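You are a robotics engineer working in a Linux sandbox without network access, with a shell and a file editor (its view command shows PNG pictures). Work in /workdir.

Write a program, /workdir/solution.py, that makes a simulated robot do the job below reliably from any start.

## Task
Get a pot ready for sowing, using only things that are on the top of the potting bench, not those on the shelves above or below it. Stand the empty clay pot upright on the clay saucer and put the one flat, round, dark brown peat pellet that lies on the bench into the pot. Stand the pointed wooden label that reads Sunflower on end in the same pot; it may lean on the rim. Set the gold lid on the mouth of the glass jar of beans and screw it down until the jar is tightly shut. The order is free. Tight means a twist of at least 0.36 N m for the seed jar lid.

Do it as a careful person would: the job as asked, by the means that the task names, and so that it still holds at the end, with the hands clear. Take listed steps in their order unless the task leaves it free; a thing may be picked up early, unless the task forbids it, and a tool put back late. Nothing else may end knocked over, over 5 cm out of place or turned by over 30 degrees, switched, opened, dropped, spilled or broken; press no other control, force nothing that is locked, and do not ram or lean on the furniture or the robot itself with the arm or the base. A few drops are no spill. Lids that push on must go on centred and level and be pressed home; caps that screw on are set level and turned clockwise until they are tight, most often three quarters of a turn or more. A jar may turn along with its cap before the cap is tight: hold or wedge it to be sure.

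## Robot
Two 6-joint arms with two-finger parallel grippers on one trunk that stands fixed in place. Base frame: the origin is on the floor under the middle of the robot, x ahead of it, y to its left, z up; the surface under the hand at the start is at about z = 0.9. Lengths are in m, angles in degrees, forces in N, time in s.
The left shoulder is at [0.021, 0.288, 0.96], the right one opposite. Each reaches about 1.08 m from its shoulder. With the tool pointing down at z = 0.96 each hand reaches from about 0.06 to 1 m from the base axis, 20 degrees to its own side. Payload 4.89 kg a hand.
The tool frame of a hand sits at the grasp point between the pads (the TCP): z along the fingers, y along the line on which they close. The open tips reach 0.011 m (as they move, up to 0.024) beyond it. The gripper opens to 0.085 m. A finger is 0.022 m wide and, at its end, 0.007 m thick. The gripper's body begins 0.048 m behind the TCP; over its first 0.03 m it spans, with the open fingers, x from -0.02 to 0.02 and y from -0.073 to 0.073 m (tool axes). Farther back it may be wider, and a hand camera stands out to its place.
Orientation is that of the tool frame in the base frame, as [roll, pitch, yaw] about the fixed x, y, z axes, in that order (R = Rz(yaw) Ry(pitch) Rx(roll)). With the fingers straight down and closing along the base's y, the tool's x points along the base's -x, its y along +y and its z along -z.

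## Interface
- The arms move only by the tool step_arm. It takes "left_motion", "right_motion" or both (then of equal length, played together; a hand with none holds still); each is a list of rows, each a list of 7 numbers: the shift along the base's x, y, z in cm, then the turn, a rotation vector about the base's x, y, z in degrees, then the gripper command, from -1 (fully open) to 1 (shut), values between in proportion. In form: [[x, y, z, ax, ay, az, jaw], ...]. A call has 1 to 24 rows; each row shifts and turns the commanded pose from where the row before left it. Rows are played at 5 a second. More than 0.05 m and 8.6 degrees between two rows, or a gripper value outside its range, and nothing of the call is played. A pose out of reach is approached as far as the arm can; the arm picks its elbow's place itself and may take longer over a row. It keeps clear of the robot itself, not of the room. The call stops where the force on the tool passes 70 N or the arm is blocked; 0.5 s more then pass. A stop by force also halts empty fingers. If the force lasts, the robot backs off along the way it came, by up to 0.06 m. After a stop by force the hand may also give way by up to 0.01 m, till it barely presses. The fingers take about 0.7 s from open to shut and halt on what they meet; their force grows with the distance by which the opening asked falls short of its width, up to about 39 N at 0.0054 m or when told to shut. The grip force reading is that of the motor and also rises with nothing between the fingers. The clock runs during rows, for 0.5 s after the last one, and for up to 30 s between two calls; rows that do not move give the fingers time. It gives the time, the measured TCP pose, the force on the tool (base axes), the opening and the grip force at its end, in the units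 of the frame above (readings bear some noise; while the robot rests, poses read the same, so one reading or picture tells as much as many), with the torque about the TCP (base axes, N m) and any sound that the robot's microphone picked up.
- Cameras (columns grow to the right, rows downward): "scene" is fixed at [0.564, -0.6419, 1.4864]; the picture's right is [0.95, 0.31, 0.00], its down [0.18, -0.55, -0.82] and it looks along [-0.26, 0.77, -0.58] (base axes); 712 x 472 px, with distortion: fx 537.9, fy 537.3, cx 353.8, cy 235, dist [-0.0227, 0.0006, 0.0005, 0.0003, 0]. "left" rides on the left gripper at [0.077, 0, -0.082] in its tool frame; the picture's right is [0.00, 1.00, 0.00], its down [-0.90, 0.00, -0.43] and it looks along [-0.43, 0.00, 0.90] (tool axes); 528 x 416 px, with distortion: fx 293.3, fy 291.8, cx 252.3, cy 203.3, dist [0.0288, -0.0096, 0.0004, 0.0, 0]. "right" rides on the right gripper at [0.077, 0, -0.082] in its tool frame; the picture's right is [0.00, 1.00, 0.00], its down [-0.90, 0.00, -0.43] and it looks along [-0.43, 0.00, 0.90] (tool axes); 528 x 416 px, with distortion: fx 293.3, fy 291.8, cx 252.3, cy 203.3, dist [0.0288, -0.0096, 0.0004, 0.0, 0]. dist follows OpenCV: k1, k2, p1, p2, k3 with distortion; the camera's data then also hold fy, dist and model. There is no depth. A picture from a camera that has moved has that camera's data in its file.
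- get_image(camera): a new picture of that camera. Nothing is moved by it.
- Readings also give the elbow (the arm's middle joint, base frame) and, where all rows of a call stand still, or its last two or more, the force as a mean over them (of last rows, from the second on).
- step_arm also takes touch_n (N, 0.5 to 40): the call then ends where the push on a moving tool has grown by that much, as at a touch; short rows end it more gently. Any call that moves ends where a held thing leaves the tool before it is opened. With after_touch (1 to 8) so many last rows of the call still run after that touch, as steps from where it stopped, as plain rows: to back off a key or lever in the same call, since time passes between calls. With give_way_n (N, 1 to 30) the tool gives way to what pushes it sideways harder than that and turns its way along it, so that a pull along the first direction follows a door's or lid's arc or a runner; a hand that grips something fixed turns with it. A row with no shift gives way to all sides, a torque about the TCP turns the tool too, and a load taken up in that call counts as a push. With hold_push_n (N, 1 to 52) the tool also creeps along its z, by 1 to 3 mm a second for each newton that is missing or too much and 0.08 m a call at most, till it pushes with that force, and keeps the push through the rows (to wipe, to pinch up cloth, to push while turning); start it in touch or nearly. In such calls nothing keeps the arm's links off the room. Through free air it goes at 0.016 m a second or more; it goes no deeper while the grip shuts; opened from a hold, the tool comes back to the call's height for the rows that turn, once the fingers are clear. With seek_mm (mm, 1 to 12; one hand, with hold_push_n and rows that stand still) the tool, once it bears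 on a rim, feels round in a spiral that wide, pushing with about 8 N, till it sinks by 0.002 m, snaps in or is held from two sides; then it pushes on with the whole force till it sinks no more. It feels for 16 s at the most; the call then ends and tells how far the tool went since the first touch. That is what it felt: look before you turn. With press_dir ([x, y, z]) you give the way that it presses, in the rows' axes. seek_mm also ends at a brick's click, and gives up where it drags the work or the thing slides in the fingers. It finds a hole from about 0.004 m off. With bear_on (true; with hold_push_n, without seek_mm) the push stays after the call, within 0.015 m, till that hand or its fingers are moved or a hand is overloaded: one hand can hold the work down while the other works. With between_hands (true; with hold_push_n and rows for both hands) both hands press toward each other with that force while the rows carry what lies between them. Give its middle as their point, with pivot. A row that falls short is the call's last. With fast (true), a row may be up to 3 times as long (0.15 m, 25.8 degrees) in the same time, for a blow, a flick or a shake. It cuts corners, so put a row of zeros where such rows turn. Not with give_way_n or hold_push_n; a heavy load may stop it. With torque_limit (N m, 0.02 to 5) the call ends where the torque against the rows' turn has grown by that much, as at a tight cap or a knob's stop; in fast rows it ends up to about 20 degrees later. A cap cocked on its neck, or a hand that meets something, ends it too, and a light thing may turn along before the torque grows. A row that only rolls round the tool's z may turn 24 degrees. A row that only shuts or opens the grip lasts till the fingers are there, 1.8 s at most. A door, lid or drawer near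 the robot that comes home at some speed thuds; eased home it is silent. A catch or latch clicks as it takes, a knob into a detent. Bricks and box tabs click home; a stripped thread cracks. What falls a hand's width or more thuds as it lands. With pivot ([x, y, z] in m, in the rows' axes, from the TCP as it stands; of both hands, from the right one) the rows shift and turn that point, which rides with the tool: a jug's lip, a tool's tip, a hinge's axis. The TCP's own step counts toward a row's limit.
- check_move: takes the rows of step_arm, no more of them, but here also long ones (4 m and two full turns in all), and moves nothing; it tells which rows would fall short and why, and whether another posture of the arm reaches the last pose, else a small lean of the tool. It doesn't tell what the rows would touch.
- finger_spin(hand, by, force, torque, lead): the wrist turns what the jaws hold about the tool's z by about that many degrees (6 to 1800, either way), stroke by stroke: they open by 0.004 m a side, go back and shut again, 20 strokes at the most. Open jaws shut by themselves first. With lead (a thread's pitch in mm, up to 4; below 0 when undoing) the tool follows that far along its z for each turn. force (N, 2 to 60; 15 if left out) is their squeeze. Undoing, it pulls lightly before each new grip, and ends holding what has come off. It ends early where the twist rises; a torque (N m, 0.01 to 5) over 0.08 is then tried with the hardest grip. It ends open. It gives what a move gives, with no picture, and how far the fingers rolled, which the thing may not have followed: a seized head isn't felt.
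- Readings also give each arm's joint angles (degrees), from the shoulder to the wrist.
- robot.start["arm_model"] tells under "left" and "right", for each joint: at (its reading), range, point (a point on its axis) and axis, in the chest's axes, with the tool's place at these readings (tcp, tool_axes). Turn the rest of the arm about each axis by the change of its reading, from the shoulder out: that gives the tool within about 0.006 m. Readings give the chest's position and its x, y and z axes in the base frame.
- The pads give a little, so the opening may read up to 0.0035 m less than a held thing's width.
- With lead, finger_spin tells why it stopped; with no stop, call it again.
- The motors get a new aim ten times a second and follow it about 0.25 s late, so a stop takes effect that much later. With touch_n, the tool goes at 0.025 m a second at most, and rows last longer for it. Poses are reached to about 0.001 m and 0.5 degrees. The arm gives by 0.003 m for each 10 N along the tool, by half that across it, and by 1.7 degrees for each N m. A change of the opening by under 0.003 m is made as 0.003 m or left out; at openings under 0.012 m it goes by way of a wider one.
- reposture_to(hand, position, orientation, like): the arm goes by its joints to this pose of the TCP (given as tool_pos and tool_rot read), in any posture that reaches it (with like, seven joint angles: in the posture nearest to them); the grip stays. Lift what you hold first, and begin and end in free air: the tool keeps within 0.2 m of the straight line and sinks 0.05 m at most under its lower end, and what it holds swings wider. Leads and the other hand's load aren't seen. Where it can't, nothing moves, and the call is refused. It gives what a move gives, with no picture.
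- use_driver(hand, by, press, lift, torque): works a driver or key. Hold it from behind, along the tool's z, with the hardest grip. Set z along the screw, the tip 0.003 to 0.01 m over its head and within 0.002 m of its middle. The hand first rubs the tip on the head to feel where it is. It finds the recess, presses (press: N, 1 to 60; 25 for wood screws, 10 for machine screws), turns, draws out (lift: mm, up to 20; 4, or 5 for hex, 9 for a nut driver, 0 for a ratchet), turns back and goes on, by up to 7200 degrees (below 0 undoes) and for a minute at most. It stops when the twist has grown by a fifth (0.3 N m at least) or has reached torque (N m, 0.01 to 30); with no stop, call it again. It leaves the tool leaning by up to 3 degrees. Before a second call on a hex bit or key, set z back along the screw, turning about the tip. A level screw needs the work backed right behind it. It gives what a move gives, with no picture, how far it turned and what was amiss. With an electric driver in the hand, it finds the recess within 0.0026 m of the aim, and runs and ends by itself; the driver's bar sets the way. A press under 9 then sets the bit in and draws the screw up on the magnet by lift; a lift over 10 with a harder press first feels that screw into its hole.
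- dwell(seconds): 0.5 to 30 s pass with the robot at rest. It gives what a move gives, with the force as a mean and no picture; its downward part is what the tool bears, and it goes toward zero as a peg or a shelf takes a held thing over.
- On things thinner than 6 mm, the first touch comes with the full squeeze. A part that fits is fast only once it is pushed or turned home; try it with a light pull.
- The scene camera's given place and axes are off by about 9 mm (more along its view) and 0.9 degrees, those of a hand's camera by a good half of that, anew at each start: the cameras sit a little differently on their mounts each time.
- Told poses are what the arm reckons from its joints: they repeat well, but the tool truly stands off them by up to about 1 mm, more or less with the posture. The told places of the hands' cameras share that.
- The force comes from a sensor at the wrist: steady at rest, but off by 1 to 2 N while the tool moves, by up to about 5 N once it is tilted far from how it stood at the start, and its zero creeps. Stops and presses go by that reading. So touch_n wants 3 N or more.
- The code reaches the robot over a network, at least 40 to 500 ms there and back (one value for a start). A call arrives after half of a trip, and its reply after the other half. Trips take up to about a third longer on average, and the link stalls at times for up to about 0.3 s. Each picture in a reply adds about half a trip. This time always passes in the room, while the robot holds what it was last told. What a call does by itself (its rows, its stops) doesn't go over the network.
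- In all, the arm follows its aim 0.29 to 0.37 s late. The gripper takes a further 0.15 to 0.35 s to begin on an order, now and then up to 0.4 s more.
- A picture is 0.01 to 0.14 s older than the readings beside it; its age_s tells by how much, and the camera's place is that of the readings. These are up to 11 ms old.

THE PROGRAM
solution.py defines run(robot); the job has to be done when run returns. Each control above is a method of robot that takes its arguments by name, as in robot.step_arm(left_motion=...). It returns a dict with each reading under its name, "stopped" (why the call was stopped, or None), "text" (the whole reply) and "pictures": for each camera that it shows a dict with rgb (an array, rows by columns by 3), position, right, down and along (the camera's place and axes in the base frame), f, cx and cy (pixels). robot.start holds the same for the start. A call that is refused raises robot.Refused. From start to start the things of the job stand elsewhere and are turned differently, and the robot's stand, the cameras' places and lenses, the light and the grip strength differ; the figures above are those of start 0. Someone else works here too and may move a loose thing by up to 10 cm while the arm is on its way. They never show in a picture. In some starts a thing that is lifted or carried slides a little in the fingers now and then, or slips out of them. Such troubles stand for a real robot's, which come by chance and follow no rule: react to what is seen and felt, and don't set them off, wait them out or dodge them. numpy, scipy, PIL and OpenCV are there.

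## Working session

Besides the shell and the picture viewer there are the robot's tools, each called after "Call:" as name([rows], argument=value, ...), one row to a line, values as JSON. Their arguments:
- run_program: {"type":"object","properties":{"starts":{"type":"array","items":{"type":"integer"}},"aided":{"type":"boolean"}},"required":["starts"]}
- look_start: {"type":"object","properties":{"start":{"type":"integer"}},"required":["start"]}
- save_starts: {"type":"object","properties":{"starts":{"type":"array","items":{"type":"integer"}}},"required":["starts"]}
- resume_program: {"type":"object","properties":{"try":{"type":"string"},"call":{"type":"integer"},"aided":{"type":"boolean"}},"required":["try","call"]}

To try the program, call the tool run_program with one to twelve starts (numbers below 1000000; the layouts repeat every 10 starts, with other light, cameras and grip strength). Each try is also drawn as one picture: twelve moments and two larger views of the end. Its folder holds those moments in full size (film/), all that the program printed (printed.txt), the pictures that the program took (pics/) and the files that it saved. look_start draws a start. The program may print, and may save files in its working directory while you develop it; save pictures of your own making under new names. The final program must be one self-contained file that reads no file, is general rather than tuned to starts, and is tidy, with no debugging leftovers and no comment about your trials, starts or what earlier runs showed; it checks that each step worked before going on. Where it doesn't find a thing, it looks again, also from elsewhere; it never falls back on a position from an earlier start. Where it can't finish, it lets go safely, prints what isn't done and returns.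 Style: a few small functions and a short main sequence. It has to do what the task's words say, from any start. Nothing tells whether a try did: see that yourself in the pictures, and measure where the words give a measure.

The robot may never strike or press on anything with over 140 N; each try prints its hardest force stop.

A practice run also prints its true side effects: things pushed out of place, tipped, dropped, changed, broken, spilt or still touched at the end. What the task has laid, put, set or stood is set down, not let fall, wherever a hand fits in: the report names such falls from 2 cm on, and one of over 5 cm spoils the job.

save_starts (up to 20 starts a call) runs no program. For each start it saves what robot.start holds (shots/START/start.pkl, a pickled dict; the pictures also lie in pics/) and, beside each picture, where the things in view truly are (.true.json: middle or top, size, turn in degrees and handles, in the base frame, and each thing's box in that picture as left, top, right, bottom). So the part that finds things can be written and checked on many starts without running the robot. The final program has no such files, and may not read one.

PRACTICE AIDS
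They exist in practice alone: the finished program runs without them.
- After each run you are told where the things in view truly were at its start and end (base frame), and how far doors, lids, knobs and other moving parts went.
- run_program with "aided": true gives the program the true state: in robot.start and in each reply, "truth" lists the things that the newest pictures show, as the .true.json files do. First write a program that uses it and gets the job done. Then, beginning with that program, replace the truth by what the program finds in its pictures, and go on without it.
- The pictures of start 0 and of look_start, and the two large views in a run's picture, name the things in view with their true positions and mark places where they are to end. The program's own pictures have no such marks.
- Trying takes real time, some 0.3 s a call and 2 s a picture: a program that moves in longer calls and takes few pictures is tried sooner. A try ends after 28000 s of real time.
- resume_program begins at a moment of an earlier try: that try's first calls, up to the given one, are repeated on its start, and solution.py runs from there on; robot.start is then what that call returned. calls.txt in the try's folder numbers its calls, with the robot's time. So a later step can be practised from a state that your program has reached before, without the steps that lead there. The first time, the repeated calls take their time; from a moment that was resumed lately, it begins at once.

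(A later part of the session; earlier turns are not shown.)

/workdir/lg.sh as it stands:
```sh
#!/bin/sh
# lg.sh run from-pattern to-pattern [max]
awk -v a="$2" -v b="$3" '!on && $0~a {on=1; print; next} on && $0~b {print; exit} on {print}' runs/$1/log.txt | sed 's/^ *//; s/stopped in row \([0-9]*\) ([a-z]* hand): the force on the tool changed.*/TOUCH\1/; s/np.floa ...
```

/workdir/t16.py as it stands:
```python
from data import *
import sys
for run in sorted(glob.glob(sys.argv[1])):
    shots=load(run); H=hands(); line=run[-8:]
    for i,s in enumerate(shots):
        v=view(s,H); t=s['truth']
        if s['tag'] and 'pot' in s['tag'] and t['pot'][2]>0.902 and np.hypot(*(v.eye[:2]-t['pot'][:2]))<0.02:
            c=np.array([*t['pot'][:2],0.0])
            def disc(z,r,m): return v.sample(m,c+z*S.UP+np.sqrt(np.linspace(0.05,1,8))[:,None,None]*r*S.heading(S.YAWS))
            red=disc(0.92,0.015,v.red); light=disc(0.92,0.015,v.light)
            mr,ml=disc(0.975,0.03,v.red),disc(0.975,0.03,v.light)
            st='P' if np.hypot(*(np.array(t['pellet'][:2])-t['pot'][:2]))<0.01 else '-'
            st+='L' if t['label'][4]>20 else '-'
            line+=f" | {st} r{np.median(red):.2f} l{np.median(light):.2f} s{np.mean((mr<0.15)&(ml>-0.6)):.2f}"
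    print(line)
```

```bash
cd /workdir; for r in 27 24 29; do echo "== $r"; W=170 ./lg.sh 018_start$r "> close_on label" "> release" 14 | grep -v "^> let_go\|^\* "; done; echo == 21;  W=130 ./lg.sh 018_start21 "> close_on label" "> check_con" 30; python3 t16.py 'runs/018_start2[1478]' | cut -c1-330
```

```text
== 27
> close_on label
#290 t327 r n1 [0.5068 -0.1166 0.9244] [71.3 -0.4] w 0.018 F [0.4, -0.2, 1.3] Tz 0.0 
#292 t329 r n3 [0.5064 -0.1168 0.9405] [71.3 -0.4] w 0.018 F [0.2, -0.1, -0.4] Tz 0.01 
> hang_label
#294 t332 r n12 [0.5067 -0.1173 1.0906] [100.9 80.1] w 0.018 F [-1.9, -0.5, 2.8] Tz -0.37 
! Setback no clear way for the right hand
#296 t336 r n12 [0.5058 -0.1166 0.9467] [71.4 -0.2] w 0.018 F [0.4, -0.6, 0.1] Tz 0.02 
#297 t338 r n7 {'touch_n': 4.0} [0.506 -0.1169 0.9243] [71.4 -0.2] w 0.018 F [0.7, 0.0, 0.8] Tz 0.01 TOUCH7
== 24
> close_on label
#270 t401 r n1 [0.3398 -0.3229 0.9241] [-174.2 -0.] w 0.0181 F [0.0, -0.1, 2.4] Tz 0.03 
#272 t403 r n3 [0.3394 -0.323 0.9398] [-174.3 0.1] w 0.0181 F [0.2, -0.6, 0.5] Tz -0.02 
> hang_label
#274 t408 r n15 [0.3392 -0.3229 1.034] [-99.2 80.1] w 0.0181 F [-3.0, -1.9, 0.9] Tz 0.3 
! Setback no clear way for the right hand
#276 t413 r n15 [0.3399 -0.3229 0.9466] [-174. -0.2] w 0.0181 F [-0.2, 0.5, 0.4] Tz 0.01 
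#277 t415 r n7 {'touch_n': 4.0} [0.3402 -0.3228 0.924] [-173.9 -0.1] w 0.0181 F [0.7, -0.1, 1.7] Tz 0.0 TOUCH7
== 29
> close_on label
#284 t349 r n1 [0.6154 -0.3392 0.9246] [-17. -0.3] w 0.0179 F [0.1, 0.5, 2.9] Tz -0.01 
#286 t350 r n3 [0.6155 -0.3401 0.9406] [-17.1 0.3] w 0.0179 F [-0.4, 0.2, 0.0] Tz 0.01 
> hang_label
#288 t354 r n11 [0.6129 -0.3381 1.0493] [-7.4 77.2] w 0.0179 F [-2.5, -1.9, -1.8] Tz 0.33 stopped in row 11 (right hand): the arm was blocked (forearm on something outsid
! Setback stopped in row 11 (right hand): the arm was blocked (forearm on something outside); the commanded pose is now the measured one
! Setback stopped in row 11 (right hand): the arm was blocked (forearm on something outside); the commanded pose is now the measured one
#290 t358 r n11 [0.6144 -0.3396 0.9477] [-17.1 -0.4] w 0.0179 F [-0.8, 0.5, 0.6] Tz 0.02 
#291 t360 r n7 {'touch_n': 4.0} [0.6147 -0.3396 0.9245] [-17.1 -0.3] w 0.0179 F [-0.9, 0.2, 1.3] Tz 0.03 TOUCH7
== 21
> close_on label
#280 t376 r n1 [0.5272 -0.2865 0.9242] [149. -0.] w 0.018 F [-0.8, -0.1, 3.7] Tz 0.0 
#282 t378 r n3 [0.5272 -0.2868 0.9401] [149. -0.1] w 0.018 F [0.0, 0.0, -0.4] Tz 0.0 
* label (0.556, -0.304, 0.916, 149.0, 0)
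> hang_label
#284 t382 r n15 [0.5268 -0.2862 1.0901] [74.2 79.9] w 0.018 F [0.7, 8.4, -8.3] Tz -0.21 
* label (0.532, -0.27, 0.999, 76.0, 80)
#286 t386 r n6 [0.5791 -0.1522 1.0848] [109.3 79.8] w 0.018 F [0.9, 8.9, -7.4] Tz 0.58 
* label (0.574, -0.137, 0.993, 110.0, 80)
#288 t388 r n4 [0.6001 -0.0742 1.0885] [105. 79.7] w 0.018 F [0.6, 9.3, -8.1] Tz 0.46 
* label (0.596, -0.058, 0.997, 105.0, 80)
#290 t390 r n6 [0.684 0.0442 1.0912] [119.8 80.] w 0.018 F [1.2, 9.2, -7.7] Tz 0.81 
* label (0.676, 0.059, 1.0, 121.0, 80)
#291 t394 r n13 {'touch_n': 3.0} [0.6838 0.0437 1.0287] [119.8 80.] w 0.018 F [0.8, 9.4, -7.2] Tz 0.79 
* label (0.676, 0.058, 0.937, 120.0, 80)
#292 t396 r n7 {'touch_n': 3.0} [0.6759 0.0562 1.0159] [119.7 80.] w 0.018 F [1.4, 9.1, -7.4] Tz 0.85 
* label (0.668, 0.071, 0.925, 120.0, 80)
#293 t398 r n4 {'touch_n': 3.0} [0.6764 0.0576 1.0127] [119.9 79.7] w 0.018 F [1.0, 9.2, -7.2] Tz 0.81 
* label (0.669, 0.072, 0.921, 124.0, 80)
> release [(0.6657856654793547), (0.07504158566159967), 0.92, 0.0]
#294 t399 r n1 [0.6765 0.0575 1.0131] [119.9 79.8] w 0.0403 F [1.2, 9.4, -7.1] Tz 0.84 
* pellet (0.679, 0.05, 0.911, -18.0, 0)
* label (0.676, 0.062, 0.915, 123.0, 51)
#296 t402 r n5 [0.7113 -0.0029 1.0165] [120.1 79.4] w 0.0403 F [1.6, 11.0, -6.6] Tz 1.0 
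#297 t404 r n1 [0.7112 -0.0027 1.0165] [120.1 79.7] w 0.0853 F [1.5, 9.4, -6.6] Tz 0.87 
> check_contents label
_start21 | -- r0.72 l-1.81 s0.00 | -- r0.72 l-1.83 s0.00 | P- r0.62 l-2.57 s0.00 | P- r0.51 l-2.65 s0.00 | P- r0.53 l-2.44 s0.00 | PL r0.19 l-0.88 s0.11
_start24 | -- r0.92 l-2.00 s0.00 | -- r0.90 l-1.96 s0.00 | P- r0.43 l-2.35 s0.00 | P- r0.46 l-2.30 s0.00 | P- r0.44 l-2.35 s0.00 | P- r0.46 l-2.37 s0.00 | P- r0.44 l-2.34 s0.00 | P- r0.49 l-2.36 s0.00 | P- r0.44 l-2.32 s0.00 | P- r0.43 l-2.32 s0.00 | P- r0.43 l-2.27 s0.00 | P- r0.51 l-2.38 s0.00 | P- r0.44 l-2.24 s0.00 | P- r0.4
_start27 | -- r0.77 l-1.83 s0.00 | -- r0.76 l-1.82 s0.00 | P- r0.57 l-2.38 s0.00 | P- r0.58 l-2.37 s0.00 | P- r0.54 l-2.32 s0.00 | P- r0.60 l-2.40 s0.00 | P- r0.48 l-2.32 s0.00 | P- r0.56 l-2.29 s0.00 | PL r0.53 l-2.42 s0.00 | PL r0.56 l-2.36 s0.00 | PL r0.47 l-2.29 s0.00 | PL r0.59 l-2.41 s0.00 | PL r0.51 l-2.41 s0.00 | PL r0.5
_start28 | -- r0.83 l-1.95 s0.00 | -- r0.75 l-1.87 s0.00 | P- r0.50 l-2.32 s0.00 | P- r0.51 l-2.38 s0.00 | PL r-0.02 l-0.58 s0.20
```

```bash
cd /workdir && ls && wc -l src/* && cat src/00_head.py src/10_view.py src/15_find.py
```

```text
build.sh
clutter.pkl
data.py
exp
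lg.sh
mont.py
mont2.py
mounts.pkl
o1.txt
o2.txt
pics
rows0.pkl
rows1.pkl
runs
sheet.py
shots
solution.py
src
src_ctx3
start0
t1.py
t10.py
t11.py
t12.py
t13.py
t14.py
t15.py
t16.py
t17.py
t18.py
t19.py
t2.py
t20.py
t3.py
t4.py
t5.py
t6.py
t7.py
t8.py
t9.py
view
   89 src/00_head.py
   76 src/10_view.py
  208 src/15_find.py
  166 src/20_arm.py
  127 src/30_room.py
  109 src/35_look.py
   99 src/40_handle.py
  170 src/45_pot.py
  120 src/50_jar.py
   54 src/90_main.py
 1218 total
"""Prepare a pot for sowing and shut the bean jar, with two arms and their hand cameras.

A pose is [x, y, z, yaw, tilt]: the fingers always close along a level line, yaw is their heading and
tilt their lean from straight down towards that heading. The camera is behind or below the fingers.
"""
from collections import namedtuple
from contextlib import suppress

import cv2
import numpy as np
from scipy import ndimage
from scipy.spatial.distance import cdist
from scipy.spatial.transform import Rotation

BENCH = 0.9                        # height of the bench top
SHELF_X, SHELF_Z = 0.64, 1.334     # beyond this x a shelf may hang this low
WORK_AREA = (0.26, 0.88, -0.50, 0.48)
HOVER = 1.022                      # tool height that clears all things and still fits under the shelf
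OPEN = 0.085
UP = np.array([0.0, 0.0, 1.0])
YAWS = np.arange(-180.0, 180.0, 10.0)
GRID_ORIGIN, GRID_CELL, GRID_SHAPE = np.array([0.20, -0.70, BENCH]), 0.01, (80, 140, 16)

# Outlines of the round things: (radius, height over the foot) of their rings.
RINGS = {
    "pot": [(0.026, 0.0), (0.040, 0.058), (0.040, 0.074)],
    "saucer": [(0.036, 0.0), (0.052, 0.014)],
    "pellet": [(0.020, 0.0), (0.020, 0.009)],
    "lid": [(0.029, 0.0), (0.029, 0.012)],
    "jar": [(0.029, 0.0), (0.029, 0.072), (0.026, 0.087)],
    "beans": [(0.026, 0.002), (0.026, 0.014)],
    "stack": [(0.036, 0.0), (0.052, 0.014), (0.040, 0.063), (0.040, 0.079)],       # the pot on the saucer
}
LABEL_LENGTH, LABEL_WIDTH, LABEL_POINT = 0.110, 0.018, 0.016
OUTLINE_POINTS = 72

# How things look: the least shares of the outline that fit and that show, then the ranges of their redness, yellowness,
# brightness against the surroundings, spread of brightness, fine grain, and of the share of wood round them.
ANY = (-9.0, 9.0)
LOOKS = {
    "pot": (0.55, 0.5, (0.25, 1.3), ANY, (-2.5, -0.2), (0.6, 9.0), ANY, ANY),
    "stack": (0.5, 0.5, (0.25, 1.3), ANY, (-2.5, -0.2), (0.6, 9.0), ANY, ANY),
    "saucer": (0.6, 0.5, (0.25, 0.55), (-0.1, 0.2), (-0.4, 0.6), (0.0, 0.6), ANY, ANY),
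    "pellet": (0.55, 0.7, (-0.04, 0.15), (-0.19, -0.03), (-1.0, -0.1), (0.0, 0.7), ANY, (0.4, 1.0)),
    "label": (0.7, 0.8, (-0.14, 0.06), (-0.08, 0.1), (0.1, 0.7), ANY, ANY, (0.7, 1.0)),
    "lid": (0.6, 0.5, (-0.12, 0.2), (0.28, 1.0), ANY, ANY, ANY, ANY),
    "jar": (0.5, 0.5, ANY, (-0.4, 0.05), (-3.0, -0.4), ANY, (0.015, 9.0), ANY),
    "beans": (0.0, 0.8, (0.12, 0.9), (-0.3, 0.08), (-1.6, -0.35), (0.4, 9.0), (0.03, 9.0), (0.5, 1.0)),
}

THINGS = ("pot", "saucer", "pellet", "label", "jar", "lid")
RESTS_ON = {"pot": ("saucer", "pellet", "label"), "saucer": ("pot",)}
ROUGHLY = {"jar": "beans", "pot": "stack"}                 # what a thing is found by where its own outline does not show
SURVEY_SPOTS = ((0.38, 0.32), (0.54, 0.30), (0.54, 0.04), (0.38, 0.04))
FROM_BEHIND, FROM_ABOVE = (0.0, 0.0), (-12.0, 0.058)       # tilt of the hand, and how far it is ahead of what it looks at
POT_FOOT, POT_FLOOR = 0.905, 0.911
IN_POT_Z = 0.996                   # the lowest tool height at which the fingers can still open in the pot
JAR_HOLDS = ((52.0, 0.942), (58.0, 0.952))                 # tilt and height of the hand that holds the jar
SEATED_Z, STROKE, PITCH = 1.0045, 60, 0.003
TIGHT, FIRM = 0.6, 0.43            # the twist (N m) that is aimed at, and the least that will do if the fingers slip
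LABEL_GRIP, LABEL_TILT, LABEL_AHEAD = 0.036, 80.0, 0.015
LABEL_TIP = np.array([LABEL_GRIP + LABEL_LENGTH / 2, 0.0, 0.0225])

# How things are taken: the opening, the TCP's height over the foot, the least width when held, and balls that cover them.
Grip = namedtuple("Grip", "opening height narrowest balls")
GRIPS = {
    "pot": Grip(OPEN, 0.066, 0.063, [(0, 0, 0.008, 0.042), (0, 0, 0.036, 0.032)]),
    "pellet": Grip(0.06, 0.0245, 0.034, [(x, y, 0.019, 0.012) for x, y in ((0.009, 0), (-0.009, 0), (0, 0.009), (0, -0.009))]),
    "lid": Grip(0.075, 0.0225, 0.054, [(0.018 * np.cos(a), 0.018 * np.sin(a), 0.014, 0.011) for a in np.arange(8) * np.pi / 4]),
    "label": Grip(0.03, 0.0237, 0.014, [(x, 0, 0.022, 0.008) for x in np.linspace(-0.012, 0.084, 7)]),
}


class Setback(Exception):
    """A step did not go as planned and has to be tried again."""


def heading(degrees):
    a = np.radians(degrees)
    return np.stack([np.cos(a), np.sin(a), np.zeros_like(a)], -1)


def wrap(degrees):
    return (degrees + 180.0) % 360.0 - 180.0


def gap(a, b):
    return float(np.hypot(a[0] - b[0], a[1] - b[1]))


# ---------------------------------------------------------------- pictures

class View:
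    """A picture of a hand camera: how base points fall into it, and its colours against the bench's wood."""

    def __init__(self, picture, hand, balls):
        self.picture, self.hand = picture, hand
        self.aim(hand.mount)
        logs = np.log(cv2.GaussianBlur(picture["rgb"].astype(np.float32), (0, 0), 0.8) + 4.0)
        self.hidden = np.zeros(logs.shape[:2], np.float32)
        for centre, radius in balls:
            depth, distance = (centre - self.eye) @ self.axes[2], np.linalg.norm(centre - self.eye)
            if depth > max(0.04, 0.5 * distance):
                cv2.circle(self.hidden, [int(v) for v in self.project(centre)], int(picture["f"] * radius * distance / depth**2), 1.0, -1)
        self.hidden[-22:] = 1.0
        colour = np.dstack([logs[..., 0] - logs[..., 1], logs[..., 1] - logs[..., 2], logs.mean(-1)])
        on_bench = self.sample(np.dstack([colour, self.hidden]), plane((0.38, 0.85, -0.4, 0.3), 0.008, BENCH), 1.0)
        on_bench = on_bench[on_bench[..., 3] < 0.5][:, :3]
        if hand.wood is None:
            hand.wood = np.median(on_bench[:, :2], axis=0)
        wooden = np.abs(on_bench[:, :2] - hand.wood).max(1) < 0.12
        wood = np.median(on_bench[wooden], axis=0) if wooden.sum() > 50 else np.r_[hand.wood, np.median(colour[..., 2])]
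        self.red, self.yellow, self.light = np.moveaxis((colour - wood).astype(np.float32), -1, 0)

    def aim(self, mount):
        told = np.array([self.picture[name] for name in ("right", "down", "along")])
        self.eye = self.picture["position"] + mount[:3] @ told
        self.axes = Rotation.from_rotvec(mount[3:]).as_matrix() @ told

    def project(self, points):
        lens = self.picture
        x, y, z = np.moveaxis((points - self.eye) @ self.axes.T, -1, 0)
        z = np.maximum(z, 1e-4)
        x, y = x / z, y / z
        k1, k2, p1, p2, k3 = lens["dist"]
        r2 = np.minimum(x * x + y * y, 2.0)
        scale = 1 + r2 * (k1 + r2 * (k2 + r2 * k3))
        x, y = np.clip(x, -5, 5), np.clip(y, -5, 5)
        x, y = x * scale + 2 * p1 * x * y + p2 * (r2 + 2 * x * x), y * scale + p1 * (r2 + 2 * y * y) + 2 * p2 * x * y
        return np.stack([lens["f"] * x + lens["cx"], lens["fy"] * y + lens["cy"]], -1)

    def sample(self, image, points, outside=0.0):
        """The image's values at a grid (rows, columns, 3) of base points."""
        return pick(image, self.project(points), outside)

    def likeness(self, name):
        """For each pixel: about 0 on the bare wood, 1 or more for the thing's colour."""
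        if name in ("pot", "saucer", "stack", "beans"):
            return np.clip(self.red / 0.3, 0, 1.5)
        if name == "lid":
            return np.clip(self.yellow / 0.35, 0, 2) * (self.red > -0.2)
        if name == "pellet":
            tint = np.clip((self.red - self.yellow) / 0.15, -0.5, 1.2) * (self.red < 0.2)
            return 0.6 * tint + 0.4 * np.clip(-self.light / 0.55, -1, 1.1)
        if name == "jar":
            return np.clip(-(self.red + self.yellow + self.light) / 0.7, -1, 1.5)
        return np.clip(self.light / 0.25, -4, 3)

    def hide(self, points):
        """Count what lies behind the hull of points as not seen."""
        corners = cv2.convexHull(self.project(points).astype(np.int32))
        cv2.fillConvexPoly(self.hidden, corners, 1.0)

    def sees(self, points):
        return self.sample(self.hidden, points, 1.0) < 0.01


def pick(image, pixels, outside=0.0):
    return cv2.remap(image, pixels.astype(np.float32), None, cv2.INTER_LINEAR, borderValue=(outside,) * 4)


def plane(area, cell, z):
    x, y = np.meshgrid(np.arange(area[0], area[1], cell), np.arange(area[2], area[3], cell), indexing="ij")
    return np.stack([x, y, np.full_like(x, z)], -1)



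# ---------------------------------------------------------------- finding things

def top_of(name):
    return RINGS[name][-1][1] if name in RINGS else 0.003


def radius_of(name):
    return max(radius for radius, _ in RINGS[name]) if name in RINGS else LABEL_WIDTH / 2


def body(name, place):
    """Points whose hull is a thing that stands or lies at a place (x, y, z of the foot, yaw)."""
    if name == "label":
        end, side = LABEL_LENGTH / 2, LABEL_WIDTH / 2
        corners = np.array([(end, 0), (end - LABEL_POINT, side), (-end, side), (-end, -side), (end - LABEL_POINT, -side)])
        return place[:3] + top_of(name) * UP + corners @ heading(place[3] + np.array([0.0, 90.0]))
    circle = heading(np.arange(0.0, 360.0, 5.0))
    return np.vstack([place[:3] + radius * circle + height * UP for radius, height in RINGS[name]])


def solve(misfit, start, tolerance):
    """Parameters near start that make the misfits small; those well over the tolerance count for little."""
    values = np.array(start, float)
    for slacks in ((6, 4, 3, 2, 1.5, 1), (1, 1, 1, 1)):
        errors, step = misfit(values), np.zeros(len(values))
        slopes = np.stack([(misfit(values + 0.1 * unit) - errors) / 0.1 for unit in np.eye(len(values))], 1)
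        for slack in slacks:
            weighted = slopes.T / (1 + ((errors + slopes @ step) / (slack * tolerance))**2)
            step = -np.linalg.solve(weighted @ slopes, weighted @ errors)
        values += step
    return values


def hull(view, points):
    """The corners of the hull of points in a picture, and the lengths and directions of the sides after them."""
    corners = cv2.convexHull(view.project(points).astype(np.float32))[:, 0].astype(float)
    sides = np.roll(corners, -1, 0) - corners
    lengths = np.linalg.norm(sides, axis=1) + 1e-9
    return corners, lengths, sides / lengths[:, None]


def outline(view, points):
    """Evenly spread pixels round the hull of points, and the outward normals there."""
    corners, lengths, along = hull(view, points)
    ends = np.cumsum(lengths)
    at = (np.arange(OUTLINE_POINTS) + 0.5) / OUTLINE_POINTS * ends[-1]
    k = np.searchsorted(ends, at)
    return corners[k] + along[k] * (at - ends[k] + lengths[k])[:, None], along[k, ::-1] * [1, -1]


class Edges:
    """The steps in a picture's likeness to a thing that lie within reach (pixels) of its expected outline."""

    def __init__(self, view, likeness, points, reach):
        self.view = view
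        pixels, normals = outline(view, points)
        offsets = np.arange(-reach - 2, reach + 2.1, 0.5)
        across = pixels[:, None] + offsets[:, None] * normals[:, None]
        seen = pick(view.hidden, across, 1.0).max(1) < 0.01
        profiles = pick(likeness, across)
        falls = (profiles[:, :-8] + profiles[:, 2:-6] - profiles[:, 6:-2] - profiles[:, 8:]) / 2
        offsets = offsets[4:-4]
        peak = (falls * (1 - 0.4 * (offsets / reach)**2)).argmax(1)
        strength = falls[np.arange(len(falls)), peak]
        weights = np.maximum(falls - 0.5 * strength[:, None], 1e-9) * (np.abs(offsets - offsets[peak, None]) <= 2.5)
        found = seen & (strength > 0.2)
        self.pixels = (pixels + normals * (weights @ offsets / weights.sum(1))[:, None])[found]
        shares = 1 / np.sum(normals @ normals.T > 0.95, 1)          # each side counts alike, however short it is
        self.seen = seen @ shares / shares.sum()
        self.shares = shares[found] / max(seen @ shares, 1e-6)

    def misfit(self, points):
        """How far (pixels) each step lies outside the outline of points."""
        corners, _, along = hull(self.view, points)
        normals = along[:, ::-1] * [1, -1]
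        return (self.pixels @ normals.T - np.sum(corners * normals, 1)).max(1)


def between_ends(view, place):
    """A label's place, shifted along it and perhaps turned round, so that its blunt end and its point match."""
    across, shifts, best = np.linspace(-0.007, 0.007, 8), np.arange(-0.04, 0.04, 0.001), (-np.inf, place)
    for yaw in (place[3], place[3] + 180):
        ahead, aside = heading(yaw + np.array([0.0, 90.0]))
        steps = []
        for end, depth in ((-LABEL_LENGTH / 2, -0.002), (LABEL_LENGTH / 2 - np.abs(across) * 2 * LABEL_POINT / LABEL_WIDTH, 0.003)):
            rim = place[:3] + top_of("label") * UP + (shifts[:, None] + end + 0 * across)[..., None] * ahead + across[:, None] * aside
            step = view.sample(view.light, rim - depth * ahead) - view.sample(view.light, rim + depth * ahead)
            steps.append(np.percentile(step, 30, axis=1))
        score = np.minimum(*(ndimage.maximum_filter1d(step, 7) for step in steps)) + 0.1 * sum(steps)
        if score.max() > best[0]:
            best = score.max(), np.r_[place[:3] + shifts[score.argmax()] * ahead, yaw]
    return best[1]


class Sighting:
    """A thing's outline fitted to a picture; fit and seen are the shares of it that match and that show."""

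    def __init__(self, view, name, guess):
        self.view, self.name, self.place, self.fit, self.seen = view, name, np.array(guess, float), 0.0, 0.0
        if name == "beans":
            self.fit, self.seen = 1.0, view.sees(body(name, guess)[None]).mean()
            return
        likeness = view.likeness(name)
        if name in ("pot", "saucer", "stack", "lid"):
            likeness = likeness * np.exp(view.light)       # so weighted, shadows do not shift a colour's edge
        change = np.zeros(4)
        for reach in (11, 7, 3):
            if name == "label" and reach == 7:
                self.place, change[3] = between_ends(view, self.place), 0.0
            change[:3] = 0.0
            self.edges = Edges(view, likeness, self.shape(change), reach)
            if len(self.edges.pixels) < 15:
                return
            change = solve(self.misfit, change, reach / 5)
            change = np.clip(change, -15, 15)
            self.place += [change[0] / 1000, change[1] / 1000, 0.0, change[2]]
        size = np.ptp(view.project(body(name, self.place)), axis=0).min()
        leeway = 200 / size + (2.5 if view.hand.calibrated else 8.0)
        misfit = self.edges.misfit(self.shape([0, 0, 0, np.clip(change[3], -leeway, leeway)]))
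        self.fit, self.seen = self.edges.shares @ (np.abs(misfit) < 1.0 + 0.006 * size), self.edges.seen

    def shape(self, change):
        """The thing's points, shifted (mm), turned (degrees) and enlarged (per cent)."""
        points = body(self.name, self.place + [change[0] / 1000, change[1] / 1000, 0.0, change[2]])
        return points + (points - points.mean(0)) * change[3] / 100

    def misfit(self, change):
        return np.r_[self.edges.misfit(self.shape(change)), change * [0.01, 0.01, 0.01, 0.1]]

    def convincing(self):
        """Whether the outline fits and the colours inside and round it are those of the thing."""
        view, (least_fit, least_seen, *limits) = self.view, LOOKS[self.name]
        if self.fit < least_fit or self.seen < least_seen:
            return False
        pixels, normals = outline(view, body(self.name, self.place))
        middle = pixels.mean(0)
        maps = np.dstack([view.red, view.yellow, view.light, view.hidden])
        inside = middle + (pixels - middle) * np.array([0.15, 0.35, 0.55, 0.75])[:, None, None]
        grain = np.median(np.abs(pick(view.light - cv2.GaussianBlur(view.light, (0, 0), 2), inside)))
        face, around = (pick(maps, at, 1.0) for at in (inside, pixels + normals * np.array([5, 7])[:, None, None]))
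        face, around = face[face[..., 3] < 0.01], around[around[..., 3] < 0.01]
        if min(len(face), len(around)) < 20:
            return False
        red, yellow, light, _ = np.median(face, axis=0)
        measures = (red, yellow, light - np.median(around[:, 2]), np.ptp(np.percentile(face[:, 2], [10, 90])), grain,
                    np.mean(np.abs(around[:, :2]).max(1) < 0.15))
        return all(low <= value <= high for value, (low, high) in zip(measures, limits))


def stencils(name, cell):
    """Masks of a thing's face and of its surroundings as seen from above, with the yaw that they stand for."""
    x, y = np.mgrid[-0.07:0.0701:cell, -0.07:0.0701:cell]
    if name != "label":
        beyond = np.hypot(x, y) - RINGS[name][-1][0]
        yield beyond < -0.002, (beyond > 0.003) & (beyond < 0.012), 0.0
        return
    for yaw in range(0, 180, 6):
        along, across = np.abs(np.tensordot(heading(yaw + np.array([0.0, 90.0]))[:, :2], [x, y], 1))
        beyond = np.maximum(along - LABEL_LENGTH / 2, across - LABEL_WIDTH / 2)
        yield beyond < -0.001, (beyond > 0.001) & (beyond < 0.007), yaw


def candidates(view, name, area, foot):
    """The few places in an area where a picture is most like a thing."""
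    cell = 0.0025
    points = plane(np.add(area, [-0.07, 0.07, -0.07, 0.07]), cell, foot + top_of(name))
    seen = view.sees(points).astype(np.float32)
    likeness = view.sample(view.likeness(name), points)
    if name in ("label", "pellet"):
        seen *= view.sample(np.maximum(np.abs(view.red), np.abs(view.yellow)), points) < 0.22
    elif name == "beans":
        likeness = np.minimum(likeness, view.sample(-view.light / 0.5, points)).clip(0, 0.8)
    scores, yaws = [], []
    for *masks, yaw in stencils(name, cell):
        shares = [cv2.filter2D(seen, -1, mask / mask.sum()) for mask in masks]
        face, around = (cv2.filter2D(np.minimum(likeness, 1.2) * seen, -1, mask / mask.sum()) / (share + 0.02) for mask, share in zip(masks, shares))
        scores.append((face - around) * (shares[0] > 0.6) * (shares[1] > 0.4))
        yaws.append(yaw)
    score, yaw = np.max(scores, 0), np.array(yaws)[np.argmax(scores, 0)]
    peaks = (score == ndimage.maximum_filter(score, 15)) & (score > 0.3)
    peaks &= (points[..., :2] > area[::2]).all(-1) & (points[..., :2] < area[1::2]).all(-1)
    order = np.argsort(-score[peaks])[:10 if name == "label" else 5]
    return [np.array([x, y, foot, angle]) for (x, y, _), angle in zip(points[peaks][order], yaw[peaks][order])]


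def find(view, name, area=WORK_AREA, foot=BENCH):
    """The best sighting of a thing in an area of a picture, or None."""
    sightings = [Sighting(view, name, guess) for guess in candidates(view, name, area, foot)]
    return max((s for s in sightings if s.convincing()), key=lambda s: s.fit * s.seen, default=None)


def fit_mount(sightings):
    """The camera's mount that makes sightings of one thing from several sides agree, and the misfit (pixels) left."""
    name, place = sightings[0].name, np.mean([s.place for s in sightings], 0)
    place[3] = sightings[0].place[3]
    units = np.array([0.001] * 3 + [0.003] * 3)

    def misfit(values):
        points = body(name, place + [values[6] / 1000, values[7] / 1000, 0.0, values[8]])
        for sighting in sightings:
            sighting.view.aim(values[:6] * units)
        errors = [s.edges.misfit(points) - values[9] for s in sightings]
        return np.concatenate(errors + [values * ([0.1] * 3 + [0.25] * 3 + [0.01] * 3 + [1.0])])

    values = solve(misfit, solve(misfit, np.zeros(10), 5.0), 0.8)
    return values[:6] * units, np.median(np.abs(misfit(values)))
```

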